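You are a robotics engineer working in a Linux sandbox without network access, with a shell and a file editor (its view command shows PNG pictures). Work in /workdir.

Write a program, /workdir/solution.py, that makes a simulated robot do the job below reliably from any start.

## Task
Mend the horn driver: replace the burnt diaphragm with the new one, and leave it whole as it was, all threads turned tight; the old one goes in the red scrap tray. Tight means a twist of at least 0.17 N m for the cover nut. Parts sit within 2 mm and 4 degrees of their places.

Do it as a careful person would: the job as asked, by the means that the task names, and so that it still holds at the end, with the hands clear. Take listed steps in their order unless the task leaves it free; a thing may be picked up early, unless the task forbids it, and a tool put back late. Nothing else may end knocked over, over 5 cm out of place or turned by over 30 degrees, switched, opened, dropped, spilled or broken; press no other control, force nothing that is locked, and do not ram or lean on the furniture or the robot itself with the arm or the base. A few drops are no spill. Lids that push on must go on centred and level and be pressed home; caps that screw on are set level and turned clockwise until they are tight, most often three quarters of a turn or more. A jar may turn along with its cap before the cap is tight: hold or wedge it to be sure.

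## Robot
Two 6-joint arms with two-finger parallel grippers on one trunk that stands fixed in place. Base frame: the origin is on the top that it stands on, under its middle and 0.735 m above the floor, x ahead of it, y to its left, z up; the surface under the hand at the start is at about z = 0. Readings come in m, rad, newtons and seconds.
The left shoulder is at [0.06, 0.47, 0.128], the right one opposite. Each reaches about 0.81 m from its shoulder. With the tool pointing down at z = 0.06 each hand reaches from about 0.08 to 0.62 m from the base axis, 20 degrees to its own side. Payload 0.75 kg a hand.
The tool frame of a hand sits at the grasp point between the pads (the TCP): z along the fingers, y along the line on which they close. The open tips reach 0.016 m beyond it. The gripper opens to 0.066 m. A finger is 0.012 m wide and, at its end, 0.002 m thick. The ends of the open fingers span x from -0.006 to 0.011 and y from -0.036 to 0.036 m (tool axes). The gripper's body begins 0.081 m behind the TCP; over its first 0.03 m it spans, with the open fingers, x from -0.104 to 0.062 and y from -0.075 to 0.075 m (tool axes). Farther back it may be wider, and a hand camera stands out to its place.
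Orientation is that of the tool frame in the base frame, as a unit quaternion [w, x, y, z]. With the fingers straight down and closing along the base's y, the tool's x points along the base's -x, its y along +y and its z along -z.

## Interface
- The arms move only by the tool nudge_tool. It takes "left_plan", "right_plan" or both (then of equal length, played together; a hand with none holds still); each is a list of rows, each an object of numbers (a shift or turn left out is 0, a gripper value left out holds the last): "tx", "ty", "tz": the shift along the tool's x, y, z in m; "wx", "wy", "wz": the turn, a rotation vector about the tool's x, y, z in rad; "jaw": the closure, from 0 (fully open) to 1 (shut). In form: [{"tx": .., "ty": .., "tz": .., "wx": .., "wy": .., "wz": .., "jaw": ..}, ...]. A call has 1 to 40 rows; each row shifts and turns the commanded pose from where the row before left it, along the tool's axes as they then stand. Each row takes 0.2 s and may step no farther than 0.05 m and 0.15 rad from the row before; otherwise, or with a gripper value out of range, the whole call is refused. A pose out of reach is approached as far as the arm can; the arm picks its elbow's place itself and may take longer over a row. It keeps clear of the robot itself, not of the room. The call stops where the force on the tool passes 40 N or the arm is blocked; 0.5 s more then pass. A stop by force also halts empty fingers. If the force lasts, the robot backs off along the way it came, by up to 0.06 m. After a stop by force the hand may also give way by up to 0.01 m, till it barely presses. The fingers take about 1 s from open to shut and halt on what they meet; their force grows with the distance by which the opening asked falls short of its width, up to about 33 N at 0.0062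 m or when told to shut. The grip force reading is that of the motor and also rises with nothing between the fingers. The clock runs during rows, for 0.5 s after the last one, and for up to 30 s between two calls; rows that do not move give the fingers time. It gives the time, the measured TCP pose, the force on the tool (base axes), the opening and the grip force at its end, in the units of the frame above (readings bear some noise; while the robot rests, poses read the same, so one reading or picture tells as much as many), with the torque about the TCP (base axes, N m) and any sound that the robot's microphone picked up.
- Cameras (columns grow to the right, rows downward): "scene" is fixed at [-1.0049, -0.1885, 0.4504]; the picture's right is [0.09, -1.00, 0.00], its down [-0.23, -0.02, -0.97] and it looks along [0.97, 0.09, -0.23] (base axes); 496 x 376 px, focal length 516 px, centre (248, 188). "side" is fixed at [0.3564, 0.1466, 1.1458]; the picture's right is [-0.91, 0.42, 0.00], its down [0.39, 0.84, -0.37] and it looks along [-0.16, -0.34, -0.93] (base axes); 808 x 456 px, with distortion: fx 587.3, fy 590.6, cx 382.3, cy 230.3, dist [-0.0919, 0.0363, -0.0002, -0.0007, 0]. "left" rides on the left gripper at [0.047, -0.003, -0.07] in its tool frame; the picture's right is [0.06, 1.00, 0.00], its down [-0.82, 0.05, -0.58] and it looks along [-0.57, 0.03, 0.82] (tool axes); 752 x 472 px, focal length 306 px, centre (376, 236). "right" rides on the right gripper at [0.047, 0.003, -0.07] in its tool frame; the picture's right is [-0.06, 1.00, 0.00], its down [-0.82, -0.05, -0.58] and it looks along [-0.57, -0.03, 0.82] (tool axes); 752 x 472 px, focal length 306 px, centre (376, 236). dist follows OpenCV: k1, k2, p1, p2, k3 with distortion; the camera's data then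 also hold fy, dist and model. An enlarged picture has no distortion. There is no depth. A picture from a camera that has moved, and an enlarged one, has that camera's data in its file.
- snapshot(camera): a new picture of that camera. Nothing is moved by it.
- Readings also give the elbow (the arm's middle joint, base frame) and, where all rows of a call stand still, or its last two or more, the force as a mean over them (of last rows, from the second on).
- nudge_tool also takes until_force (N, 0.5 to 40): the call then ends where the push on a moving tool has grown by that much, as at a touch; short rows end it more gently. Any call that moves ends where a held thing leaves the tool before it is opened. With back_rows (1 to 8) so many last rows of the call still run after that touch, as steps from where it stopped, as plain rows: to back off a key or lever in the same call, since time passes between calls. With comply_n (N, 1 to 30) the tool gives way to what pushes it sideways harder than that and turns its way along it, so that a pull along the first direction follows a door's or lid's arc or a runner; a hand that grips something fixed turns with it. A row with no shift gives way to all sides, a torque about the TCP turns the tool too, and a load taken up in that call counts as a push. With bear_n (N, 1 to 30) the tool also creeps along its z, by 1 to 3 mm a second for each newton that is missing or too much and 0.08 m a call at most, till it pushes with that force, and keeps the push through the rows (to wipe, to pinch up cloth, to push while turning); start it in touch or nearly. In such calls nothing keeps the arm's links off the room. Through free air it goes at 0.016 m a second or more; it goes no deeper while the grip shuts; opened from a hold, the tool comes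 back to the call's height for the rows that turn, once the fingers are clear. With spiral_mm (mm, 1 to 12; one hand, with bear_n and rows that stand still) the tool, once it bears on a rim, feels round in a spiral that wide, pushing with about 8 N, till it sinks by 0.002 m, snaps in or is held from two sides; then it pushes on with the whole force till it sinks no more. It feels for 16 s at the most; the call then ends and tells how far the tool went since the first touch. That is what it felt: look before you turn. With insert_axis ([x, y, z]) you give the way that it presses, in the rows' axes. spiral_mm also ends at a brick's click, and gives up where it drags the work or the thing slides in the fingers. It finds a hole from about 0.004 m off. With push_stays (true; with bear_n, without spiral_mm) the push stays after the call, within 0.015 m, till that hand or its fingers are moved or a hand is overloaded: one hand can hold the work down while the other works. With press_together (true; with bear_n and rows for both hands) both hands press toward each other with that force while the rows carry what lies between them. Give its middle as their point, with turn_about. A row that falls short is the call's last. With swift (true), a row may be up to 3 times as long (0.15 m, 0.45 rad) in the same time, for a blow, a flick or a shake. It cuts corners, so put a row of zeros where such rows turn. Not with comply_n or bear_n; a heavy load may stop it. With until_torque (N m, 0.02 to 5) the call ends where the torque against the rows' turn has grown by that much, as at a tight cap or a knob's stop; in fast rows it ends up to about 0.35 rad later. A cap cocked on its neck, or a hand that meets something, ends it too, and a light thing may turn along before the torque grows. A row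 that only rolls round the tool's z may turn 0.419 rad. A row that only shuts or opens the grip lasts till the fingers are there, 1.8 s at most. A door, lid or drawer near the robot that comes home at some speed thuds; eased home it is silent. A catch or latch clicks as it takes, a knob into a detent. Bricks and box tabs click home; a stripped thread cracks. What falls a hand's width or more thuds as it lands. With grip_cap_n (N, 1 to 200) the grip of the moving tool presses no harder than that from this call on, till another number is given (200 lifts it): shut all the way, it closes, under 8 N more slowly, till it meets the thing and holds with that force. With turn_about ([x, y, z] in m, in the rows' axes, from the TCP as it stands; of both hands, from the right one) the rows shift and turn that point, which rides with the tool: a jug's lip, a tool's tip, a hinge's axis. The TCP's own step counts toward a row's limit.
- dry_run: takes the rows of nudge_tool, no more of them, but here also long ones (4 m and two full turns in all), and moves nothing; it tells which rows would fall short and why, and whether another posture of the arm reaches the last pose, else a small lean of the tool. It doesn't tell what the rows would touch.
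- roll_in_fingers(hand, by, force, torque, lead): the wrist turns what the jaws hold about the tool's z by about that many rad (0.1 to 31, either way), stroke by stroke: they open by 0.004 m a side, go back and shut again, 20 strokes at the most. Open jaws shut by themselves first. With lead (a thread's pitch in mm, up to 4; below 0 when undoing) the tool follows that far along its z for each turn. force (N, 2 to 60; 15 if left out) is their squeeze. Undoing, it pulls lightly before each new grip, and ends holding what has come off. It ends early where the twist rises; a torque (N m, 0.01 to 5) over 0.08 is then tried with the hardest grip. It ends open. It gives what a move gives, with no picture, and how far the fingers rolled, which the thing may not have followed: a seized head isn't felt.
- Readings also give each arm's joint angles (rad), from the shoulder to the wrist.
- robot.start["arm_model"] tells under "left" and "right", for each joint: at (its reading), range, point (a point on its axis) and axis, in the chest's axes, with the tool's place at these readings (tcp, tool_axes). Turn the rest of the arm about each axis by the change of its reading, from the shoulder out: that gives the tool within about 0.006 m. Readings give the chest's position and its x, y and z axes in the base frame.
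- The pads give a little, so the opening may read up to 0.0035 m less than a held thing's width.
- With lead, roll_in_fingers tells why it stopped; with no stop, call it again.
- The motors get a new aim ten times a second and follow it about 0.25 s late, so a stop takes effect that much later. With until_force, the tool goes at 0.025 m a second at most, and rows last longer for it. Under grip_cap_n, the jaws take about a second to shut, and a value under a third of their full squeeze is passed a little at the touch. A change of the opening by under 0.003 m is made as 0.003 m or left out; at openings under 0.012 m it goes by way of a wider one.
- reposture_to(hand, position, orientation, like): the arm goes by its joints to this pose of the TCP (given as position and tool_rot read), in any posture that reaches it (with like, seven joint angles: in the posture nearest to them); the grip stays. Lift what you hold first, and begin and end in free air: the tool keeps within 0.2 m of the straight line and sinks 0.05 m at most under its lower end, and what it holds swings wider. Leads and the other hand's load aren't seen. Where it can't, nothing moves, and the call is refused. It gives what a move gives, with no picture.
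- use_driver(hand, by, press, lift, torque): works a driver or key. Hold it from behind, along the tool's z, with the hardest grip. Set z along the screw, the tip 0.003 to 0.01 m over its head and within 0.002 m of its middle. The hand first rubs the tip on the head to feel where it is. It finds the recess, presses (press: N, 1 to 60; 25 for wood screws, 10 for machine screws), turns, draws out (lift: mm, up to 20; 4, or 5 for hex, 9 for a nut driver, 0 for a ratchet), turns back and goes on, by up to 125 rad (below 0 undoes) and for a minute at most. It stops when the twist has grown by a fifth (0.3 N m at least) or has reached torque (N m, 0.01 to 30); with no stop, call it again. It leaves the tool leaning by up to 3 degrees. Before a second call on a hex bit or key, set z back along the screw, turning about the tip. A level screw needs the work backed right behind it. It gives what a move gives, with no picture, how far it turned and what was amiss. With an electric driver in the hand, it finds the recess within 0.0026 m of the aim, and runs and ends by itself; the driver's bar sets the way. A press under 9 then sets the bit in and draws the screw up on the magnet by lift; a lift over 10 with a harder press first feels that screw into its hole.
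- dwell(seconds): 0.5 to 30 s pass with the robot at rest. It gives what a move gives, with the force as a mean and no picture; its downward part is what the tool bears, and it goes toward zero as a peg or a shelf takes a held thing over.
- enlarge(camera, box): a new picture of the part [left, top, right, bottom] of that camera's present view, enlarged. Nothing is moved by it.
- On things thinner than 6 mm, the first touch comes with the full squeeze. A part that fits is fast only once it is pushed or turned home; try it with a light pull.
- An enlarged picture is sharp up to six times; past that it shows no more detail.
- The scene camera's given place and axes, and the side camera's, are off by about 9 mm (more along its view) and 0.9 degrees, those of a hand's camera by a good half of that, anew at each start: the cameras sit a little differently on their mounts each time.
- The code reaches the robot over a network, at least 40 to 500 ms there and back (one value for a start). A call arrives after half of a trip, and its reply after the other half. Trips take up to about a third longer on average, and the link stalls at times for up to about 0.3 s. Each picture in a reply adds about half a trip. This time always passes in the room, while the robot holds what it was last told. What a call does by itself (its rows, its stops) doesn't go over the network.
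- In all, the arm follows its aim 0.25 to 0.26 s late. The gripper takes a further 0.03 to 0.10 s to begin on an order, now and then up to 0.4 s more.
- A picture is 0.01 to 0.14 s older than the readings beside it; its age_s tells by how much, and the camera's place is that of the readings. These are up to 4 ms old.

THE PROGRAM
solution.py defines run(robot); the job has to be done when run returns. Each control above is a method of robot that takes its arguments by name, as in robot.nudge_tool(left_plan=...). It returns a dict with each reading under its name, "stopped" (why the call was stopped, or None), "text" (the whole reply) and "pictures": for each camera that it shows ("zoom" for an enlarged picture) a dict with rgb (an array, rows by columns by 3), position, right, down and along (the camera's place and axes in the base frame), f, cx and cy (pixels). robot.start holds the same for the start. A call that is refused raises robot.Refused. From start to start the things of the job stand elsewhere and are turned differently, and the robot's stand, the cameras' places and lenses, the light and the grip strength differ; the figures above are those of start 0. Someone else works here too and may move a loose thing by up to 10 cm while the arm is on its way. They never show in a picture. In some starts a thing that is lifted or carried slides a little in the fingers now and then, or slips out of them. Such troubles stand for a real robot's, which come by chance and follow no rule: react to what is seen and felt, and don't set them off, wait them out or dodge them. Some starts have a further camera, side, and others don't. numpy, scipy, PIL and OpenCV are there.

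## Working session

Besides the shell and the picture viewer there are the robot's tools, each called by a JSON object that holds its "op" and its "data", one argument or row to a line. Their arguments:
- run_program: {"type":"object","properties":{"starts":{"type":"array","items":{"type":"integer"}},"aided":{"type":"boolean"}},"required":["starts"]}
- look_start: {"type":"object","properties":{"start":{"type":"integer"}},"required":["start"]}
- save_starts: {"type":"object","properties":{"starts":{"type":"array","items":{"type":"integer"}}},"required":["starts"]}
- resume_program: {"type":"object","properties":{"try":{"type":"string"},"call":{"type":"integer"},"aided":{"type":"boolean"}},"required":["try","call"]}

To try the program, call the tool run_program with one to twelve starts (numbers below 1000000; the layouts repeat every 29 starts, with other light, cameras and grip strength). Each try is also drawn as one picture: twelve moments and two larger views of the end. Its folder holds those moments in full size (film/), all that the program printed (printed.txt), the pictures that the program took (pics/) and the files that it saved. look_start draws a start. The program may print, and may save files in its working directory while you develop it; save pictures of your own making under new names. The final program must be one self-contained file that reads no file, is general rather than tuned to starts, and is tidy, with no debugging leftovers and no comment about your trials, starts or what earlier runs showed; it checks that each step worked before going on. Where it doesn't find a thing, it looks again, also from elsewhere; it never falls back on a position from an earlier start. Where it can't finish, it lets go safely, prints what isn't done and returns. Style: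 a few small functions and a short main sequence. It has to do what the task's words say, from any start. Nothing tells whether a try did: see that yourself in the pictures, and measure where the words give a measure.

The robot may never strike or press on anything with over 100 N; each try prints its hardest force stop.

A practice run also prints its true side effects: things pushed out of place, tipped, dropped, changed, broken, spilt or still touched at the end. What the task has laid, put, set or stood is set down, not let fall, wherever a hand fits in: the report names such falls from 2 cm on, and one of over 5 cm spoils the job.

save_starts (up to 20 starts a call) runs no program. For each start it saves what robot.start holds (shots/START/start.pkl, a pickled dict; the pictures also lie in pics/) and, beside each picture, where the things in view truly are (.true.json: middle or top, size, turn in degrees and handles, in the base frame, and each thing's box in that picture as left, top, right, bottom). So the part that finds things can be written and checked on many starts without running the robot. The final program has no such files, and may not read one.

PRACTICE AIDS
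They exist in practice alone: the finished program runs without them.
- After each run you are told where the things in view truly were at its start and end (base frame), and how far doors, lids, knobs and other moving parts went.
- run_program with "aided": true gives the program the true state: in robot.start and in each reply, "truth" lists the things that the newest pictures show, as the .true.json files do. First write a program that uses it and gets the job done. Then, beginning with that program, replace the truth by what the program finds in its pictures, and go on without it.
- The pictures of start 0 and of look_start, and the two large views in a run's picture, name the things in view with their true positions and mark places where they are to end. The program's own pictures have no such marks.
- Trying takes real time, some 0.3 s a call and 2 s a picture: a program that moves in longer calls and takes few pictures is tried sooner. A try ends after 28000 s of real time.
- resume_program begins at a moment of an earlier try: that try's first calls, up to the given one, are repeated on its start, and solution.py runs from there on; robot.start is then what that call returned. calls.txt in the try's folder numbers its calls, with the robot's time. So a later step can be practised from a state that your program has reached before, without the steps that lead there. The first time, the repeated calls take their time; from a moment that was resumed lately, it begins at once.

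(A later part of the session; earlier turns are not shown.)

```bash
cd /workdir && cat solution.py | sed -n 1,520p
```

```text
"""Mend a horn driver with the right hand: swap the burnt diaphragm for the new one.

The arm's readings are off by millimetres and degrees, so edge models of the fingers, the driver
and its parts are fitted to the hand camera's pictures, and the hand is steered by those fits.
Poses are 4 x 4 matrices in the base frame, lengths are in metres and angles in radians.
"""
from collections import namedtuple
from contextlib import suppress
from functools import cached_property, partial
from itertools import chain, islice, product
from operator import itemgetter

import cv2
import numpy as np
from numpy.linalg import inv, norm
from scipy.ndimage import distance_transform_edt
from scipy.spatial.transform import Rotation

MM, DEG, UP = 0.001, np.pi / 180, (0, 0, 1)


class Trouble(Exception):
    """A step did not work, and trying again did not help."""


class Mishap(Trouble):
    """A step went wrong in a way that another try may mend."""


# ---------------------------------------------------------------- geometry

def pose(place=(0, 0, 0), turn=(0, 0, 0)):
    result = np.eye(4)
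    result[:3, :3], result[:3, 3] = Rotation.from_rotvec(turn).as_matrix(), place
    return result


def yawed(place, yaw):
    return pose(place, (0, 0, yaw))


def hand_down(place, yaw):
    """The tool pointing straight down, its camera looking the way of yaw."""
    return yawed(place, yaw) @ pose(turn=(0, np.pi, 0))


def yaw_of(frame):
    return np.arctan2(-frame[0, 1], frame[1, 1])


def plumb(tool, height):
    """The tool at this height, pointing straight down."""
    return hand_down((*tool[:2, 3], height), yaw_of(tool))


def bearing(vector):
    return np.arctan2(vector[1], vector[0])


def wrap(angle):
    return (angle + np.pi) % (2 * np.pi) - np.pi


def moved(frame, step):
    """The frame shifted by step[:3] and turned about its origin by step[3:], in the outer axes."""
    result = pose(turn=step[3:]) @ frame
    result[:3, 3] = frame[:3, 3] + step[:3]
    return result


def raised(frame, height):
    return pose((0, 0, height)) @ frame


def step_between(start, end):
    return np.r_[end[:3, 3] - start[:3, 3], Rotation.from_matrix(end[:3, :3] @ start[:3, :3].T).as_rotvec()]


def offset(frame, place):
    """How far the frame lies beside the place and how far above it."""
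    return norm((frame - place)[:2, 3]), (frame - place)[2, 3]


def tilt(frame):
    return np.arccos(frame[2, 2].clip(-1, 1))


def levelled(frame):
    """The frame with its small tilt from straight up or down taken out."""
    return moved(frame, np.r_[0, 0, 0, np.cross(frame[:3, 2], UP) / frame[2, 2]])


def carried(frame, points):
    return np.asarray(points) @ frame[:3, :3].T + frame[:3, 3]


def spread(flat, up, lean, yaw):
    """Standard deviations of a pose: level and upright in mm, lean and yaw in degrees."""
    return np.array([flat * MM, flat * MM, up * MM, lean * DEG, lean * DEG, yaw * DEG])


def grid(flat, up, pitch):
    """Shifts of up to flat to the sides and up to up in height, the latter twice as far apart."""
    sides, heights = [np.arange(-(size // step), size // step + 1) * step
                      for size, step in ((flat, pitch), (up, 2 * pitch))]
    return np.stack(np.meshgrid(sides, sides, heights), -1).reshape(-1, 3)


def turns(axis, reach, pitch):
    """Turns about the axis by up to so many degrees either way."""
    return [pose(turn=np.multiply(axis, angle * DEG)) for angle in np.arange(-reach, reach + 1, pitch)]


def tumbles(pitch):
    """Turns that point the z axis every way, about so many degrees apart."""
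    return [yawed((0, 0, 0), yaw) @ pose(turn=(0, lean, 0)) for lean in np.arange(0, 181, pitch) * DEG
            for yaw in np.linspace(-np.pi, np.pi, int(360 / pitch * np.sin(lean)) + 1, endpoint=False)]


# ---------------------------------------------------------------- shapes, measured in mm

# edges: rows of a point and its tangent; solids: upright cylinders (x, y, radius, foot, top);
# barrel: whether the first of these is truly round, so that its flanks show as edges
Shape = namedtuple("Shape", "edges solids barrel", defaults=[False])


def rim(radius, z, x=0, count=48):
    angles = (np.arange(count) + 0.5) * 2 * np.pi / count
    cos, sin = np.cos(angles), np.sin(angles)
    return np.c_[x + radius * cos, radius * sin, z + 0 * cos, -sin, cos, 0 * cos]


def line(start, end, count):
    start, way = np.array(start), np.subtract(end, start)
    shares = (np.arange(count)[:, None] + 0.5) / count
    return np.c_[start + shares * way, np.tile(way / norm(way), (count, 1))]


def polygon(radius, z, count):
    corners = rim(radius, z, count=count)[:, :3]
    return np.vstack([line(start, end, 4) for start, end in zip(corners, np.roll(corners, 1, 0))])


def mirrored(*edges):
    """These edges with their mirror images in x and in y."""
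    return np.vstack([edge * ((x, y, 1) * 2) for edge in edges for x in (1, -1) for y in (1, -1)])


def shape(edges, solids=(), barrel=False):
    return Shape(np.vstack(edges) * MM, np.reshape(solids, (-1, 5)) * MM, barrel)


def flanks(solid, eye):
    """The edges along a cylinder about the z axis as seen from this point, the more the longer they look."""
    _, _, radius, foot, top = solid
    aside = norm(eye[:2])
    angles = bearing(eye) + np.arccos(radius / max(aside, radius)) * np.array([1, -1])
    heights = np.linspace(foot, top, 2 + int(20 * max(aside - radius, 0) / norm(eye) * (top - foot) / radius))[1:-1]
    return np.reshape([(radius * np.cos(angle), radius * np.sin(angle), z, 0, 0, MM)
                       for angle in angles for z in heights], (-1, 6))


def placed(model, frame):
    """The shape at this frame; solids that lean give way to upright ones around them."""
    x, y, radius, foot, top = model.solids.T
    middles, half = carried(frame, np.c_[x, y, (foot + top) / 2]), (top - foot) / 2
    rise = half * abs(frame[2, 2]) + radius * np.sin(tilt(frame))
    wide = np.hypot(radius, half * np.sin(tilt(frame)))
    return Shape(np.c_[carried(frame, model.edges[:, :3]), model.edges[:, 3:] @ frame[:3, :3].T],
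                 np.c_[middles[:, :2], wide, middles[:, 2:] + np.c_[-rise, rise]])


def joined(*models):
    return Shape(np.vstack([model.edges for model in models]), np.vstack([model.solids for model in models]))


def finger_shape(gap):
    y = gap / MM / 2 - 0.1
    edges = np.vstack([line((6.7, y, 16), (0.1, y, 16.1), 10),
                       line((-2.3, y + 0.2, 14.1), (-19.43, y + 4.99, -33), 24),
                       line((8.64, y + 2.11, 14.8), (13.17, y + 12.25, -8), 20)])
    return shape([edges, edges * ((1, -1, 1) * 2)])


def finger_hull(gap, side):
    corners = [(8.4, 0, 16), (8.4, 1.6, 16), (-1.6, 0, 16), (-27, 7, -54), (-19, 50, -54), (20, 40, -43),
               (16.5, 20, -25)]
    return (np.array(corners) * MM + (0, gap / 2, 0)) * (1, side, 1)


def hand_hull(gap):
    """Points all over the fingers, the camera, the gripper's body and the wrist, in the tool frame."""
    half = gap / MM / 2
    slices = [((-2, 9), half + 2, 16), ((-10, 13), half + 12, -8), ((-17, 17), half + 20, -25),
              ((-22, 20), half + 40, -43), ((30, 66), 22, -62), ((-40, 40), 75, -81), ((-104, 62), 45, -81),
              ((-104, 62), 45, -115), ((-45, 45), 45, -200)]
    return np.array([(x, y, z) for ends, side, z in slices
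                     for x in np.linspace(*ends, 2 + (ends[1] - ends[0]) // 20)
                     for y in np.linspace(-side, side, 5 if z < -50 else 2)]) * MM


BODY = shape([rim(56.04, 60, count=96), rim(60, 21.2, count=60), rim(2, 73.9, 44, 8), rim(2, 73.9, -44, 8),
              rim(4.8, 6.8, 80, 8), rim(4.8, 6.8, -80, 8),
              mirrored(line((67.7, 16, 4.8), (67.7, 58, 4.8), 10), line((0, 61.8, 4.8), (64, 61.8, 4.8), 13),
                       line((89.9, 0, 3.4), (89.9, 10, 3.4), 2), line((70, 12.1, 3.4), (88, 12.1, 3.4), 4))],
             [(0, 0, 59.5, 22, 43), (0, 0, 55.8, 5, 60), (0, 0, 91, 0, 3.4),
              (44, 0, 3.6, 60, 73), (-44, 0, 3.6, 60, 73)])
COVER = shape([rim(16.04, 26.4), rim(25.96, 26), rim(29, 23), rim(29, 0), rim(26, 0),
               *[rim(3.9, z, x, 8) for x in (-44, 44) for z in (0, 6)],
               mirrored(*[line((31, 10.9, z), (53, 10.9, z), 8) for z in (0.5, 6)],
                        *[line((54, 0, z), (54, 9, z), 3) for z in (0.3, 5.8)])],
              [(0, 0, 29, 0, 23), (0, 0, 26, 0, 26)] + [(x, 0, 11, 0.3, 6) for x in (-43, -32, 32, 43)], True)
NUT = shape([rim(3.17, 13, count=24), polygon(12.55, 13, 12), polygon(12.55, 4, 12),
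             rim(6.7, 0, count=16), rim(3, 0, count=24)], [(0, 0, 12.4, 4, 13), (0, 0, 6.5, 0, 13)], True)
DIAPHRAGM = shape([rim(20, 15.75), rim(25, 15.1), rim(25, 7), rim(17, 0)],
                  [(0, 0, 25, 7, 15.1), (0, 0, 17, 0, 15), (0, 0, 12, 15, 22)], True)
TRAY_WALL = mirrored(line((69, 0, 0), (69, 56, 0), 5), line((0, 59, 0), (66, 59, 0), 6))[:, :2]
TRAY = shape([mirrored(line((69, 0, 30), (69, 48, 30), 12), line((0, 59, 30), (58, 59, 30), 14))],
             [(x, y, 7, 0, 29) for x, y in TRAY_WALL] + [(0, 0, 75, 0, 4)])
STAND = shape([np.zeros((0, 6))], [(0, 0, 50, 0, 60), (0, 0, 33, 0, 110), (-25, 0, 30, 0, 170), (-60, 0, 40, 0, 400)])

# where the parts belong on the driver
HALF_TURN = yawed((0, 0, 0), np.pi)
DIAPHRAGM_SEAT, COVER_SEAT = pose((0, 0, 53 * MM)), pose((0, 0, 60 * MM))
NUT_SEATS = [turn @ pose((-44 * MM, 0, 66 * MM)) for turn in (np.eye(4), HALF_TURN)]
DRIVER = joined(BODY, placed(COVER, COVER_SEAT), *[placed(NUT, seat) for seat in NUT_SEATS])


TABLE_HUE = np.array([0.77, 1, 0.85])


def is_red(red, green, blue):
    return red > 1.17 * np.maximum(green, blue)


def is_blue(red, green, blue):
    return (blue > 1.4 * red) & (blue > 1.1 * green)


def is_table(red, green, blue):
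    return (green > 1.13 * red + 2) & (green > 0.95 * blue)


def is_metal(*rgb):
    return ~is_table(*rgb)


def is_burnt(*rgb):
    return ~is_table(*rgb) & ~is_blue(*rgb)


class Part:
    """A thing on the bench, painted in a colour along a ring (radius and height), and where it was last seen.

    The fingers pinch it across width at the height of its waist; it looks the same after a turn by period.
    """

    def __init__(self, name, model, colour, ring, period, width=0, waist=0):
        self.name, self.model, self.colour, self.paint = name, model, colour, rim(*ring, count=12)[:, :3] * MM
        self.period, self.width, self.waist = period, width * MM, waist * MM
        self.coat = 0.35 if width else 0.85               # the least share of the ring that shows the colour
        self.place = self.seat = None
        self.stray, self.tried = False, []                # whether it was last seen from afar; grips that failed

    @property
    def radius(self):
        return max(norm(self.model.solids[:, :2], axis=1) + self.model.solids[:, 2])

    @property
    def spins(self):
        return turns(UP, self.period // 2, 3)

    @cached_property
    def core(self):
        """The shape without what sticks out of the round part that the fingers take."""
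        near = norm(self.model.edges[:, :2], axis=1) < self.width / 2 + MM
        return self.model._replace(edges=self.model.edges[near][::2]) if self.width else self.model

    @property
    def axis(self):
        return np.outer((0, self.model.solids[:, 4].max()), UP)

    def corners(self, frame):
        return carried(frame, np.r_[self.model.edges[::4, :3], self.axis])

    def middle(self, frame):
        return carried(frame, self.axis.mean(0))

    def lying(self, attitude, spot):
        """The pose in which the part, turned like this, has its middle over the spot and its round part rests on it."""
        lowest = carried(attitude, np.r_[self.core.edges[:, :3], self.axis])[:, 2].min()
        return pose(spot - np.r_[self.middle(attitude)[:2], lowest]) @ attitude

    def note(self, seen):
        """Take this pose for the part's place, or the one turned about that looks the same, if that is nearer."""
        about = self.place is not None and abs(wrap(yaw_of(seen) - yaw_of(self.place))) > np.pi / 2
        self.place = seen @ HALF_TURN if about else seen

    def shows_colour(self, view, frame):
        """Whether the picture has the part's colour at this pose; bare metal may mirror any colour."""
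        shown, painted = view.coloured(self.colour, carried(frame, self.paint))
        return self.colour is is_metal or painted.sum() >= self.coat * shown.sum()

    @property
    def sits(self):
        if self.seat is None or self.place is None:
            return False
        beside, above = offset(self.place, self.seat)
        return beside < 2 * MM and abs(above) < 1.5 * MM and tilt(self.place) < 4 * DEG


# ---------------------------------------------------------------- pictures

FEW = 6                                                   # fewer edge points than this tell nothing


def best(scored):
    """Of pairs of a score and a pose, the one that scores highest."""
    return max(scored, key=itemgetter(0))


class View:
    """A picture, with the camera's pose and a mask of what the fingers and their load hide."""

    def __init__(self, picture):
        self.rgb, self.focal = picture["rgb"], picture["f"]
        self.middle = np.array([picture["cx"], picture["cy"]]) - 0.5
        axes = np.c_[picture["right"], picture["down"], picture["along"]]
        self.camera = pose(picture["position"], Rotation.from_matrix(axes).as_rotvec())
        self.masked, self.gains = np.zeros(self.rgb.shape[:2], np.uint8), np.ones(3)

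    def shrunk(self, scale):
        small = View.__new__(View)
        small.rgb, small.masked = [cv2.resize(image, None, fx=scale, fy=scale, interpolation=cv2.INTER_AREA)
                                   for image in (self.rgb, self.masked)]
        small.focal, small.middle, small.camera = self.focal * scale, (self.middle + 0.5) * scale - 0.5, self.camera
        return small

    @cached_property
    def slopes(self):
        smooth = cv2.GaussianBlur(self.rgb.astype(np.float32), (0, 0), 0.7)
        return cv2.Sobel(smooth, -1, 1, 0) / 8, cv2.Sobel(smooth, -1, 0, 1) / 8

    @cached_property
    def grain(self):
        """Cosine and sine of twice the direction across the edge at each pixel, fading where there is none."""
        x, y = self.slopes
        xx, xy, yy = [cv2.GaussianBlur((a * b).sum(2), (0, 0), 1.5) for a, b in ((x, x), (x, y), (y, y))]
        return np.dstack([xx - yy, 2 * xy]) * ((self.masked == 0) / (xx + yy + 30))[..., None]

    def scale(self, point):
        """Pixels to the metre at this point."""
        return self.focal / max(carried(inv(self.camera), point)[2], 30 * MM)

    def pixels(self, points):
        local = carried(inv(self.camera), points)
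        return local[..., :2] / np.maximum(local[..., 2:], MM) * self.focal + self.middle

    def mask(self, points, margin=4):
        hull = cv2.convexHull(self.pixels(points).clip(-20000, 20000).round().astype(np.int32))
        cv2.fillPoly(self.masked, [hull], 1)
        cv2.polylines(self.masked, [hull], True, 1, 2 * margin)
        vars(self).pop("grain", None)

    def sample(self, image, pixels):
        """Which of the pixels show the bench, and the image's values there."""
        inside = ((pixels > 4) & (pixels < np.array(self.masked.shape[::-1]) - 5)).all(-1)
        columns, rows = np.moveaxis(np.where(inside[..., None], pixels, 0).round().astype(int), -1, 0)
        return inside & (self.masked[rows, columns] == 0), image[rows, columns]

    def coloured(self, colour, points):
        """Which of the points are shown, and which are shown in this colour."""
        shown, rgb = self.sample(cv2.blur(self.rgb, (3, 3)), self.pixels(points))
        return shown, shown & colour(*np.moveaxis(rgb * self.gains, -1, 0))

    def balance(self):
        """Gains that undo the camera's colour cast, taking the greenest quarter of the picture for the table."""
        rgb = self.rgb[::4, ::4].reshape(-1, 3).astype(float)
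        table = np.median(rgb[np.argsort(rgb[:, 0] - rgb[:, 1])[:len(rgb) // 4]], 0)
        return TABLE_HUE * table[1] / table

    def unhidden(self, model, frame):
        """The model's edges that its solids do not hide."""
        eye = (self.camera - frame)[:3, 3] @ frame[:3, :3]
        edges = np.r_[model.edges, flanks(model.solids[0], eye)] if model.barrel else model.edges
        solids = model.solids[:, None] + np.array([0, 0, -0.4, 0.2, -0.2]) * MM
        rays, offsets = eye - edges[:, :3], edges[:, :2] - solids[..., :2]
        enter, leave = np.sort([(solids[..., end] - edges[:, 2]) / rays[:, 2] for end in (3, 4)], 0).clip(0, 1)
        nearest = (-(offsets * rays[:, :2]).sum(2) / ((rays[:, :2] ** 2).sum(1) + 1e-12)).clip(enter, leave)
        hidden = (enter < leave) & (norm(offsets + nearest[..., None] * rays[:, :2], axis=2) < solids[..., 2])
        return edges[~hidden.any(0)]

    def project(self, edges, frame):
        """The edges' pixels and their normals in the picture."""
        pixels = self.pixels(carried(frame, edges[:, :3]))
        along = self.pixels(carried(frame, edges[:, :3] + 0.1 * edges[:, 3:])) - pixels
        return pixels, along[:, ::-1] * (1, -1) / (norm(along, axis=1, keepdims=True) + 1e-12)

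    def outline(self, model, frame):
        """The model's edge points that can be seen, with their pixels and normals."""
        edges = self.unhidden(model, frame)
        pixels, normals = self.project(edges, frame)
        shown, _ = self.sample(self.masked, pixels)
        return edges[shown, :3], pixels[shown], normals[shown]

    def edges_near(self, pixels, normals, reach):
        """How far along each normal the likeliest edge lies, and a weight from its contrast."""
        offsets = np.arange(-2 * reach - 1, 2 * reach + 1.01, 0.5)
        tangents = normals[:, ::-1] * (1, -1)
        tracks = [(pixels + k * tangents)[:, None] + offsets[:, None] * normals[:, None] for k in (-1, 0, 1)]
        x, y = [sum(cv2.remap(slope, track.astype(np.float32), None, cv2.INTER_CUBIC) for track in tracks) / 3
                for slope in self.slopes]
        across, along = [norm(x * way[:, None, :1] + y * way[:, None, 1:], axis=2) for way in (normals, tangents)]
        before, here, after = across[:, :-2], across[:, 1:-1], across[:, 2:]
        peaks = (here > before) & (here >= after) & (here > 2 * along[:, 1:-1]) & (here > 2.5)
        merit = peaks * np.sqrt(here) * np.exp(-0.5 * (offsets[1:-1] / reach) ** 2)
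        top = np.arange(len(pixels)), merit.argmax(1)
        bend = np.minimum(before[top] - 2 * here[top] + after[top], -1e-6)
        distances = offsets[1:-1][top[1]] + peaks[top] * 0.25 * (before[top] - after[top]) / bend
        return distances, peaks[top] * np.minimum(here[top] / 15, 1)

    def merit(self, model, frame):
        """The share of the model's whole outline that lies on edges, in the direction where it is least."""
        pixels, normals = self.project(self.unhidden(model, frame), frame)
        if len(pixels) < FEW:
            return 0.0
        distances, weights = self.edges_near(pixels, normals, 1.5)
        matched = self.sample(self.masked, pixels)[0] & (abs(distances) < 1.2) & (weights > 0)
        crowds = np.exp(-((pixels[:, None] - pixels) ** 2).sum(2) / 18).sum(1, keepdims=True)
        lengths = (normals @ rim(1, 0, count=12)[:, :2].T) ** 2 / crowds
        return (matched @ lengths / lengths.sum(0)).min()

    def best_shift(self, model, frame, shifts):
        """How well the model's outline lies along edges at the best of these shifts of the frame, and that pose."""
        edges = self.unhidden(model, frame)
        if len(edges) < FEW:
            return 0.0, frame
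        x, y = self.project(edges, frame)[1].T
        points = np.float32(carried(inv(self.camera) @ frame, edges[:, :3]))
        right, down, along = points.T[:, None] + np.float32(shifts @ self.camera[:3, :3]).T[..., None]
        zoom, middle = np.float32(self.focal) / along.clip(np.float32(MM)), np.float32(self.middle)
        grain = cv2.remap(self.grain, right * zoom + middle[0], down * zoom + middle[1], cv2.INTER_NEAREST)
        pattern = np.float32(np.c_[x * x - y * y, 2 * x * y])
        pattern -= pattern.mean(0)                        # so that a mere straight edge scores nothing
        scores = grain.reshape(len(shifts), -1) @ pattern.ravel() / (norm(pattern) + 1e-6)
        return scores.max(), pose(shifts[scores.argmax()]) @ frame

    def search(self, model, frames, shifts):
        batches = np.array_split(shifts, len(shifts) // 5000 + 1)
        return best(self.best_shift(model, frame, batch) for frame in frames for batch in batches)[1]

    def locate(self, model, guess, flat, up, sigma, spins=(np.eye(4),)):
        """Search within so many mm of the guess and fit the model there; give the share that matches and the pose."""
        pitch = 2.5 * max(norm((guess - self.camera)[:3, 3]), 60 * MM) / self.focal
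        start = self.search(model, [guess], grid(flat * MM, up * MM, pitch))
        start = self.search(model, [start @ spin for spin in spins], grid(pitch, 0, pitch))
        return best(fit([self], model, frame, frame, sigma) for frame in (start, guess))


def fit(views, model, frame, prior, sigma, reaches=(4, 3, 2, 2, 1.5, 1)):
    """Draw the model onto the views' edges; give the share of its outline that matches, and its pose."""
    for reach in reaches:
        matches = []
        for view in views:
            points, pixels, normals = view.outline(model, frame)
            if len(points) < 4 * FEW:
                return 0.0, frame
            distances, weights = view.edges_near(pixels, normals, reach)
            matches.append((view, points, pixels + distances[:, None] * normals, normals, weights))
        weights = np.concatenate([match[-1] for match in matches])

        def misses(trial):
            return np.concatenate([((view.pixels(carried(trial, points)) - found) * normals).sum(1)
                                   for view, points, found, normals, _ in matches])

        for _ in range(3):
            miss = misses(frame)
            slope = np.array([misses(moved(frame, 1e-6 * way)) - miss for way in np.eye(6)]) / 1e-6
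            weighted = slope * weights / (1 + (2 * miss / reach) ** 2)
            pull = weighted @ miss + step_between(prior, frame) / sigma ** 2
            frame = moved(frame, -np.linalg.solve(weighted @ slope.T + np.diag(sigma ** -2.0), pull))
    return np.mean((abs(miss) < 0.8) & (weights > 0)), frame


# ---------------------------------------------------------------- the arm

OPEN = 66 * MM
CARRY, HIGH = 125 * MM, 310 * MM                          # heights that clear the driver, and the leaflet too
TIP, PINCH = 16 * MM, 11 * MM                             # from the TCP to the fingers' ends, and to where they pinch
WRIST = (0, 0, -0.2)                                      # where the wrist's axes meet, in the tool frame
AXES = ("tx", "ty", "tz", "wx", "wy", "wz")
JOINTS = [0, 1, 3, 4, 5, 6]
SLACK = np.array([1, 11, 6, 1, 2, 2]) * 0.001             # how far each joint trails its aim as a rule
FRICTION = np.array([3, 12, 10, 4, 5, 6]) * 0.001         # and how far at most
NIMBLE = [1, 3, 4, 5]                                     # of these joints, the shoulder and the wrist's three


def swung(grasp, angle):
    """The pose of a part in the tool frame after it has swung between the pads by this angle."""
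    return pose((0, 0, PINCH), (0, angle, 0)) @ pose((0, 0, -PINCH)) @ grasp


def overhead(tool, height):
    """The way up from this pose to at least this height, where a leaning hand then swings to hang under its wrist."""
    above = raised(tool, max(height - tool[2, 3], 0))
    if tilt(tool) > 172 * DEG:
        return [plumb(above, above[2, 3])]
    return [above, plumb(above @ pose(WRIST), above[2, 3])]


def legs(stops):
    return [step_between(start, end) for start, end in zip(stops, stops[1:])]


class Hand:
    """The right arm and its camera. Poses are true ones, as far as the last sight of the driver tells."""

    def __init__(self, robot):
        self.robot, self.reply = robot, robot.start
        self.error, self.lag, self.gains = np.zeros(6), np.zeros(6), np.ones(3)
```

```bash
cd /workdir && cat solution.py | sed -n 520,1000p
```

```text
        self.error, self.lag, self.gains = np.zeros(6), np.zeros(6), np.ones(3)
        self.mount = inv(self.reading) @ View(robot.start["pictures"]["right"]).camera
        self.shoulder = np.array(robot.start["arm_model"]["right"]["point"][0][:2])

    @property
    def reading(self):
        w, x, y, z = self.reply["right_tool_rot"]
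        return pose(self.reply["right_position"], Rotation.from_quat([x, y, z, w]).as_rotvec())

    @property
    def pose(self):
        return moved(self.reading, self.error)

    @property
    def gap(self):
        return self.reply["right_finger_gap"]

    @property
    def twist(self):
        """The torque that holds the hand back from turning clockwise."""
        return self.reply["right_ft_torque"][2]

    def wrist(self, tool):
        """The angle of the last joint with the tool pointing down at this pose."""
        return wrap(bearing(tool[:2, 3] - self.shoulder) - yaw_of(tool))

    def jacobian(self):
        model, links, axes, points = self.robot.start["arm_model"]["right"], np.eye(4), [], []
        for joint in JOINTS:
            axis, point = np.array(model["axis"][joint]), np.array(model["point"][joint])
            axes.append(links[:3, :3] @ axis)
            points.append(carried(links, point))
            angle = self.reply["right_joint angles"][joint] - model["at"][joint]
            links = links @ pose(point, axis * angle) @ pose(-point)
        return np.c_[np.cross(axes, carried(links, model["tcp"]) - np.array(points)), axes].T

    def rows(self, steps):
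        """Steps in the base's axes, as rows in the axes of the moving tool."""
        frame = self.reading
        for step in steps:
            yield dict(zip(AXES, np.r_[step[:3] @ frame[:3, :3], step[3:] @ frame[:3, :3]].tolist()))
            frame = moved(frame, step)

    def play(self, rows, touching=False, **options):
        """Play rows of the tool's steps and keep count of the joints' lag; give the reason of a stop."""
        aim, rows = self.reading, list(rows)
        for row in rows:
            step = [row.get(name, 0) for name in AXES]
            aim = aim @ pose(step[:3], step[3:])
        self.reply = self.robot.nudge_tool(right_plan=rows, **options)
        self.lag = self.lag + np.linalg.solve(self.jacobian(), step_between(self.reading, aim))
        if not touching:
            self.lag = self.lag.clip(-FRICTION, FRICTION)
        if self.reply["stopped"]:
            self.lag = np.zeros(6)
        return self.reply["stopped"]

    def shift(self, step, pace=25 * MM, **options):
        """Take up the joints' slack, then shift and turn the aim by this step in the base's axes."""
        if norm(step[3:]) > 5:                            # too far for the rows of one call
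            return self.shift(step / 2, pace, **options) or self.shift(step / 2, pace, **options)
        jacobian = self.jacobian()
        slack = jacobian @ (SLACK * np.tanh(np.linalg.solve(jacobian, step) / 0.0015) - self.lag)
        count = int(np.clip(np.ceil(max(norm(step[:3]) / pace, norm(step[3:]) / 0.14)), 1, 39))
        slack /= max(1, norm(slack[:3]) / 0.04, norm(slack[3:]) / 0.1)
        return self.play(self.rows([slack] + [step / count] * count), **options)

    def press(self, force, drag):
        """Sink until the load bears on something with this force, and keep it so while dragging it this way."""
        still, count = [np.zeros(6)] * 7, min(int(norm(drag) / (2 * MM)) + 1, 26)
        steps = still + [np.r_[drag, 0, 0, 0] / count] * count + still
        self.play(self.rows(steps), bear_n=force, insert_axis=(-self.reading[2, :3]).tolist())

    def toward(self, goal, **options):
        return self.shift(step_between(self.pose, goal), **options)

    def eased(self, goal, frame=None):
        """The step that brings the tool, or a frame riding on it, to a goal close by, letting it lean a little.

        Base and elbow stick and slip by millimetres, so only the shoulder and the wrist take part.
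        """
        jacobian, frame = self.jacobian()[:, NIMBLE], self.pose if frame is None else frame
        effect = np.r_[jacobian[:3] + np.cross(jacobian[3:].T, (frame - self.pose)[:3, 3]).T, jacobian[5:]]
        return jacobian @ np.linalg.solve(effect, step_between(frame, goal)[[0, 1, 2, 5]])

    def near(self, goal, distance, turn=1.5 * DEG):
        miss = step_between(self.pose, goal)
        return norm(miss[:3] * (1, 1, 0.7)) < distance and norm(miss[3:5]) < 2.5 * DEG and abs(miss[5]) < turn

    def go(self, goal, within=3 * MM, **options):
        """Move through free air until the hand is this near to the goal, or as near as a few tries bring it."""
        for _ in range(4):
            if self.near(goal, within):
                return
            step = self.eased(goal) if self.near(goal, 5 * MM, np.pi) else step_between(self.pose, goal)
            self.check(self.shift(step, **options))
        if norm((goal - self.pose)[:3, 3]) > 15 * MM:
            raise Mishap("the hand does not get where it should")

    def check(self, stopped):
        if stopped:
            raise Mishap("the part slipped out" if "left the tool" in stopped else "the hand met something")

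    def rise(self, height, **options):
        self.check(self.toward(raised(self.pose, height), **options))

    def back_off(self, distance):
        self.check(self.toward(self.pose @ pose((0, 0, -distance)), pace=8 * MM))

    def lift(self, height):
        for stop in overhead(self.pose, height):
            if not self.near(stop, 5 * MM):
                self.check(self.toward(stop))

    def crossing(self, start, end):
        """The step from the start's place and yaw to the end's, turning the way that the wrist allows."""
        swing = wrap(bearing(end[:2, 3] - self.shoulder) - bearing(start[:2, 3] - self.shoulder))
        turn = swing + self.reply["right_joint angles"][6] - self.wrist(end)
        return np.r_[(end - start)[:3, 3], 0, 0, turn + wrap(yaw_of(end) - yaw_of(start) - turn)]

    def route(self, goal, height):
        """The stops on the way up from here and on the way down to the goal, for a crossing at this height."""
        return overhead(self.pose, max(height, goal[2, 3])), overhead(goal, height)[::-1]

    def reaches(self, goal, heights=(CARRY, HIGH)):
        """Whether the arm can travel to the goal at one of these heights."""
        for height in heights:
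            up, down = self.route(goal, height)
            steps = [*legs([self.pose, *up]), self.crossing(up[-1], down[0]), *legs([*down, goal])]
            if "every row is in reach" in self.robot.dry_run(right_plan=list(self.rows(steps)))["text"]:
                return True
        return False

    def travel(self, goal, height):
        """Rise to this height, cross with the hand plumb to above the goal and sink to it."""
        if offset(self.pose, goal)[0] > 20 * MM or abs(self.crossing(self.pose, goal)[5]) > 20 * DEG:
            down = self.route(goal, height)[1]
            self.lift(down[0][2, 3])
            self.check(self.shift(self.crossing(self.pose, down[0])))
            for stop in down:
                self.go(stop, 8 * MM)
        self.go(goal, pace=15 * MM)

    def jaws(self, gap):
        self.play([{"jaw": 1 - min(gap / OPEN, 1)}], touching=True)

    def look(self, box=None):
        """A picture from the hand, or an enlarged part of it."""
        if box:
            view = View(self.robot.enlarge(camera="right", box=box)["pictures"]["zoom"])
        else:
            view = View(self.robot.snapshot(camera="right")["pictures"]["right"])
        view.camera, view.gains = self.pose @ self.mount, self.gains
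        for side in (1, -1):
            view.mask(carried(self.pose, finger_hull(self.gap, side)))
        return view

    def close_up(self, view, point):
        """An enlarged picture around this point, if that is far off and the hand still where it took the view."""
        size, zoom = np.array(view.masked.shape[::-1]), min(3 / MM / view.scale(point), 6)
        if zoom < 1.2 or not np.allclose(view.camera, self.pose @ self.mount):
            return view
        corner = (view.pixels(point) - size / zoom / 2).clip(0, size - size / zoom)
        return self.look([int(side) for side in (*corner, *corner + size / zoom)])

    def calibrate(self):
        """Find the camera's colour cast, and from the open fingers in its pictures how it truly sits on the hand."""
        fingers, given, whole = finger_shape(OPEN), inv(self.mount), self.look()
        self.gains = whole.balance()
        corners = whole.pixels(carried(self.pose, [(15 * MM, -50 * MM, TIP), (-20 * MM, 50 * MM, 0)]))
        views = [whole, self.look([int(side) for side in corners.ravel()])]
        for view in views:
            view.camera, view.masked[:] = np.eye(4), 0
        sigma = spread(4, 8, 0.7, 0.7)
        _, tool = fit([whole], fingers, whole.search(fingers, [given], grid(10 * MM, 18 * MM, 0.6 * MM)), given, sigma)
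        match, tool = fit(views, fingers, tool, given, sigma, (3, 2, 1.5, 1))
        if match > 0.7:
            self.mount = inv(tool)
        return match > 0.7

    def correct(self, view, seen, true):
        """A fixed thing was just seen at one pose and is known to be at another: mend the hand's pose by it."""
        self.error = step_between(self.reading, true @ inv(seen) @ self.pose)
        view.camera = self.pose @ self.mount


# ---------------------------------------------------------------- what is where

LOOKOUTS = [(0.13, -0.2), (0.15, -0.36), (0.28, -0.2), (0.3, -0.4), (0.22, -0.02), (0, -0.25)]
CELL = 5 * MM
CELLS = grid(0.6, 0, CELL).reshape(-1, round(len(grid(0.6, 0, CELL)) ** 0.5), 3)


def cells_of(points):
    columns, rows = np.moveaxis(((points - CELLS[0, 0]) / CELL).round().astype(int)[..., :2], -1, 0)
    return rows.clip(0, len(CELLS) - 1), columns.clip(0, len(CELLS) - 1)


def relief(solids):
    """The height of these solids over each cell of the table."""
    heights = np.zeros(CELLS.shape[:2])
    for x, y, radius, _, top in solids:
        heights = np.maximum(heights, top * (norm(CELLS[..., :2] - (x, y), axis=2) < radius))
    return heights


def distinct(scored, differ):
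    """The poses in the order of their scores, without those that are like a better one."""
    frames = [frame for _, frame in sorted(scored, key=itemgetter(0), reverse=True)]
    while frames:
        yield frames[0]
        frames = [frame for frame in frames[1:] if differ(frames[0], frame)]


def trials(part, view, spots, pitch):
    """Score and pose of the part on the best of these spots, for attitudes so many degrees apart."""
    middle = spots.mean(0)
    small = view.shrunk(min(20 * (45 / pitch) ** 0.5 / (part.width or part.radius) / view.scale(middle), 1))
    return [small.best_shift(part.core, part.lying(attitude, middle), spots - middle)
            for attitude in (tumbles(pitch) if part.width else turns(UP, 90, pitch / 3))]


def examine(part, view, spot, depth):
    """Merit and pose of the best fit of the part at about this spot, in any attitude."""
    size, sigma = part.width or part.radius, spread(20, depth, 8 if part.width else 4, 4)
    found, fits = trials(part, view, spot + grid(size / 2, 0, size / 20), 15), []
    small = view.shrunk(min(35 / size / view.scale(spot), 1))
    for guess in islice(distinct(found, lambda one, other: one[:3, 2] @ other[:3, 2] < 0.85), 6):
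        _, seen = small.locate(part.model, guess, 3, depth, sigma, part.spins)
        _, seen = view.locate(part.model, seen, 2, 0, sigma, part.spins)
        likely = abs(offset(seen, guess)[1]) < (depth + 12) * MM and part.shows_colour(view, seen)
        fits.append((view.merit(part.model, seen) * likely, seen))
    return max(fits, key=lambda fit: fit[0] - 0.05 * fit[1][2, 2])      # upside down, parts show fainter edges


class Bench:
    """The driver, its parts and the room around them, as the hand's camera has seen them."""

    def __init__(self, hand):
        self.hand, self.held, self.grasp, self.askew = hand, None, None, False
        self.driver = Part("driver", DRIVER, is_red, (10, 86), 180)
        self.tray = Part("scrap tray", TRAY, is_red, (51, 28), 180)
        self.cover = Part("cover", COVER, is_metal, (20, 13), 180, 58, 15)
        self.old = Part("burnt diaphragm", DIAPHRAGM, is_burnt, (22.5, 12), 0, 50, 15.5)
        self.new = Part("new diaphragm", DIAPHRAGM, is_blue, (22.5, 12), 0, 50, 15.5)
        self.nuts = [Part(f"{which} nut", NUT, is_metal, (8, 9), 30, 24.2, 9) for which in ("first", "second")]
        self.parts = [self.tray, self.cover, self.old, self.new, *self.nuts]
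        self.clutter = np.zeros(CELLS.shape[:2])

    @property
    def load(self):
        """The pose of the held part."""
        return self.hand.pose @ self.grasp

    def over_driver(self, frame):
        return offset(frame, self.driver.place)[0] < 60 * MM

    def solids(self, without=()):
        """The solids of the driver's body and of the parts that lie about."""
        things = [(part.model, part.place) for part in self.parts if part not in (*without, self.held)]
        things = [placed(*thing) for thing in [(BODY, self.driver.place), *things] if thing[1] is not None]
        return np.vstack([STAND.solids[:0]] + [thing.solids for thing in things])

    def look(self):
        """A picture, by which the grasp on a held part and, over the driver, the hand's pose are mended."""
        view = self.hand.look()
        if self.held:
            self.check_grasp(view)
        if self.over_driver(self.hand.pose) and not self.sight_driver(view) and tilt(self.hand.pose) > 171 * DEG:
            raise Mishap("the driver is not to be seen under the hand")
        return view

    def check_grasp(self, view):
        part, guess = self.held, self.load
        if self.hand.gap < 3 * MM:
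            raise Mishap(f"the {part.name} slipped out")
        spins = turns(UP, min(part.period // 2, 15), 3)
        match, seen = view.locate(part.model, guess, 4, 4, spread(5, 5, 3, 2), spins)
        for angle in sorted(range(-100, 101, 10), key=abs):
            if match < 0.65:
                guess = self.hand.pose @ swung(self.grasp, angle * DEG)
                trial = view.locate(part.model, guess, 10, 10, spread(10, 10, 6, 2), spins)
                centred = abs(carried(inv(self.hand.pose), part.middle(trial[1]))[1]) < 4 * MM
                if centred and view.merit(part.model, trial[1]) > view.merit(part.model, seen):
                    match, seen = trial
        if match > 0.45:
            self.grasp = inv(self.hand.pose) @ seen
        self.askew = match <= 0.45 or tilt(hand_down((0, 0, 0), 0) @ self.grasp) > 12 * DEG
        for x, _, radius, foot, top in part.model.solids:
            view.mask(carried(seen, np.vstack([rim(radius, z, x, 16)[:, :3] for z in (foot, top)])), 7)

    def sight_driver(self, view):
        """Mend the hand's pose by the driver's body, which is bolted down; tell whether it was seen."""
        place = self.driver.place
        body = Shape(BODY.edges, placed(Shape(BODY.edges, self.solids()), inv(place)).solids)
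        match, seen = view.locate(body, place, 4, 2, spread(3, 3, 0.7, 0.7))
        if match < 0.85:
            wide = view.locate(body, place, 24, 10, spread(15, 10, 3, 3), turns(UP, 6, 2))
            match, seen = wide if wide[0] > match + 0.05 else (match, seen)
        if match > 0.55:
            self.hand.correct(view, seen, place)
        return match > 0.55

    def sees(self, part, view, reach):
        """Tell whether the part is within so many mm of its place, and note where it is."""
        match, seen = view.locate(part.model, part.place, reach, min(reach, 6), spread(reach, 5, 2, 2), part.spins)
        faint = part is self.cover or tilt(seen) > 45 * DEG
        found = match > (0.5 if faint else 0.6) and part.shows_colour(view, seen)
        if found:
            part.place = seen
        return found

    def footing(self, part, places):
        """How high the part would stand at these places."""
        return relief(self.solids([part, *[other for other in self.parts if not other.sits]]))[cells_of(places)]

    def candidates(self, part, view):
        """Places on the table or the driver that show the part's colour amid bare table or known things."""
        places = grid(0.4, 0, max(part.width / 12, 2 * MM) if part.width else 2.5 * MM) + (*view.camera[:2, 3], 0)
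        places[:, 2] = self.footing(part, places)
        places = places[view.coloured(is_metal, places + part.paint.mean(0))[1]]
        places = places[view.coloured(part.colour, places[:, None] + part.paint)[1].mean(1) > part.coat - 0.05]
        sighted = Shape(np.c_[places + part.paint.mean(0), places], self.solids([part]))
        places = view.unhidden(sighted, np.eye(4))[:, 3:]
        around = places[:, None] + rim(part.radius + 12 * MM, 0, count=12)[:, :3]
        shown, bare = view.coloured(is_table, around)
        known = shown & (relief(self.solids([part]))[cells_of(around)] > 0)
        return places[(bare | known).sum(1) > 0.4 * shown.sum(1)]

    def hunches(self, part, view):
        """Rough poses of the part in the picture, the likeliest first."""
        places = self.candidates(part, view)
        keys = places[:, :2] // (30 * MM) @ (1000, 1)
        found = [best(trials(part, view, places[keys == key], 45)) for key in np.unique(keys)]
        return distinct(found, lambda one, other: norm(part.middle(one) - part.middle(other)) > part.radius)

    def sightings(self, part, view, depth):
        """Merit and pose of the best few fits of the part anywhere in the picture, its height known to so many mm."""
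        others = [other.middle(other.place) for other in self.parts
                  if other is not part and other.place is not None and other.width >= part.width > 0]
        for hunch in islice(self.hunches(part, view), 8 if part.width else 3):
            middle = part.middle(hunch)
            close = self.hand.close_up(view, middle) if part.width else view
            merit, seen = examine(part, close, (*middle[:2], self.footing(part, middle)), depth)
            if all(norm((part.middle(seen) - other) * (1, 1, 1.8)) > 22 * MM for other in others):
                yield merit, seen

    def spot(self, part, views, depth=6):
        """The part's likeliest pose in these pictures, or None; the better it shows, the fewer of them are used."""
        merit, seen = 0.5, None
        for count, view in enumerate(views):
            for sighting in self.sightings(part, view, depth):
                merit, seen = best([(merit, seen), sighting])
                if seen is not None and merit > 0.75 - 0.02 * count:
                    return seen
        return seen

    def viewpoints(self, middle, height, back):
        """Pictures of the bench around this pose, looking each way from so far back."""
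        for yaw in yaw_of(self.hand.pose) + np.arange(6) * 60 * DEG:
            goal = hand_down(carried(yawed((*middle[:2, 3], height), yaw), (-back, 0, 0)), yaw)
            if self.handy(goal) and self.crowding(self.ground(), goal, OPEN) == 0 and self.hand.reaches(goal):
                self.travel(goal)
                yield self.overlook()

    def overlook(self):
        view = self.hand.look()
        self.sight_driver(view)
        return view

    def find(self, part, views):
        """Look for a part in these pictures and then from elsewhere, and note where it is."""
        rings = [(self.hand.pose, 0.18, 0.07), (self.hand.pose, HIGH, 0.07), (self.driver.place, HIGH, -0.08)]
        seen = self.spot(part, chain(views, *[self.viewpoints(*ring) for ring in rings]))
        if seen is None:
            raise Trouble(f"the {part.name} is not to be found")
        part.note(levelled(seen) if abs(seen[2, 2]) > 0.94 else seen)     # from afar, a slight tilt does not show truly

    def inspect(self, part):
        """See from close by how a part lies that was found from afar."""
        view = self.look()
        self.sees(part, view, 20)
        middle = part.middle(part.place)
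        merit, seen = examine(part, view, (*middle[:2], self.footing(part, middle)), 6)
        if merit > max(view.merit(part.model, part.place) + 0.15, 0.5):
            part.note(seen)
        part.stray = False

    def find_driver(self):
        calibrated = False
        self.hand.jaws(OPEN)
        for lookout in LOOKOUTS:
            self.hand.travel(hand_down((*lookout, HIGH), 0), HIGH)
            calibrated = calibrated or self.hand.calibrate()
            view = self.hand.look()
            seen = self.spot(self.driver, [view], 20) if calibrated else None
            if seen is not None:
                self.driver.place = yawed((*seen[:2, 3], 0), yaw_of(seen))
                return self.hand.correct(view, seen, self.driver.place)
        raise Trouble("the driver is not to be found")

    def square_up(self):
        """Place the driver by two sights of it from apart, since positions read truer than angles."""
        place, read, local = self.driver.place, [], []
        yaw = bearing(place[:2, 3] - self.hand.shoulder)
        for back in (180 * MM, 30 * MM):
            self.hand.travel(hand_down(carried(yawed((*place[:2, 3], HIGH), yaw), (-back, 0, 0)), yaw), HIGH)
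            view = self.hand.look()
            if not self.sight_driver(view):
                raise Trouble("the driver is not to be seen again")
            read.append(self.hand.reading[:3, 3])
            local.append(carried(inv(place), self.hand.pose[:3, 3]))
        yaw = bearing(read[1] - read[0]) - bearing(local[1] - local[0])
        self.driver.place = yawed((*carried(yawed(read[1], yaw), -local[1])[:2], 0), yaw)
        self.hand.correct(view, place, self.driver.place)

    def survey(self):
        """Find the driver, the new diaphragm and the tray, and map whatever else stands on the table."""
        self.find_driver()
        self.square_up()
        for part, seat in zip((self.old, self.cover, *self.nuts), (DIAPHRAGM_SEAT, COVER_SEAT, *NUT_SEATS)):
            part.place, part.seat = self.driver.place @ seat, self.driver.place @ seat
        self.new.seat = self.old.seat
        views = list(self.viewpoints(self.driver.place, HIGH, 70 * MM))
        self.map_clutter(views)
        for part in (self.new, self.tray):
            self.find(part, views)
            part.place = yawed((*part.middle(part.place)[:2], 0), yaw_of(part.place))
        self.map_clutter(views)

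    def map_clutter(self, views):
        """Take what is neither bare table nor a known thing for something tall with steep sides."""
        shown, bare = np.any([view.coloured(is_table, CELLS) for view in views], 0)
        known = relief(np.vstack([self.solids(), STAND.solids])) > 0
        free = bare | (distance_transform_edt(~known) * CELL < 20 * MM)
        taken = cv2.morphologyEx((shown & ~free).astype(np.uint8), cv2.MORPH_OPEN, np.ones((3, 3))) > 0
        taken = distance_transform_edt(~taken) < distance_transform_edt(~free)
        self.clutter = np.minimum(distance_transform_edt(taken) * CELL * 3, HIGH - 40 * MM)

    def ground(self, without=()):
        return np.maximum(self.clutter, relief(np.vstack([self.solids(without), STAND.solids])))

    def crowding(self, ground, tool, gap):
        """How deep the hand at this pose would dip into things, the more so the nearer to them it is."""
        hull = hand_hull(gap)
        points = carried(tool, hull) - np.outer(hull[:, 2] < -50 * MM, (0, 0, 10 * MM))
        if self.held:
            points = np.r_[points, self.held.corners(tool @ self.grasp)]
        ring = rim(1, 0, count=8)[:, :3]
        return sum(weight * (ground[cells_of(points[:, None] + margin * ring)] - points[:, 2:]).clip(0).sum() / 800
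                   for margin, weight in ((3 * MM, 30), (10 * MM, 5), (20 * MM, 1)))

    def travel(self, goal):
        """Go to the goal by the lowest way that has room."""
        ground = self.ground()

        def cost(height):
            up, down = self.hand.route(goal, height)
            step = self.hand.crossing(up[-1], down[0])
            way = [*up[:-1], *[moved(up[-1], share * step) for share in np.linspace(0, 1, 12)], *down[1:]]
            return sum(self.crowding(ground, tool, self.hand.gap) for tool in way) + 0.01 * height
        heights = sorted(np.linspace(CARRY, HIGH, 6), key=cost)
        self.hand.travel(goal, next((height for height in heights if self.hand.reaches(goal, [height])), heights[0]))

    def handy(self, tool):
        """Whether the arm would be neither stretched nor cramped at this pose."""
        wrist = carried(tool, WRIST)[:2]
        stretch = norm(wrist - self.hand.shoulder)
        return 0.17 < stretch < 0.52 and norm(wrist) > 60 * MM and abs(self.hand.wrist(tool)) < 2.8

    def roomiest(self, options, tools_of, gap, without=None, toll=lambda option: 0):
        """The option whose poses of the hand are in reach, with the most room and the least turning and toll."""
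        ground = self.ground([without])

        def cost(option):
            tools = tools_of(option)
            return sum(self.crowding(ground, tool, gap) + 0.002 * (not self.handy(tool)) for tool in tools) \
                + 1e-5 * abs(wrap(yaw_of(tools[0]) - yaw_of(self.hand.pose))) + toll(option)
        for option in sorted(options, key=cost):
            if all(self.hand.reaches(tool) for tool in tools_of(option)):
                return option
```

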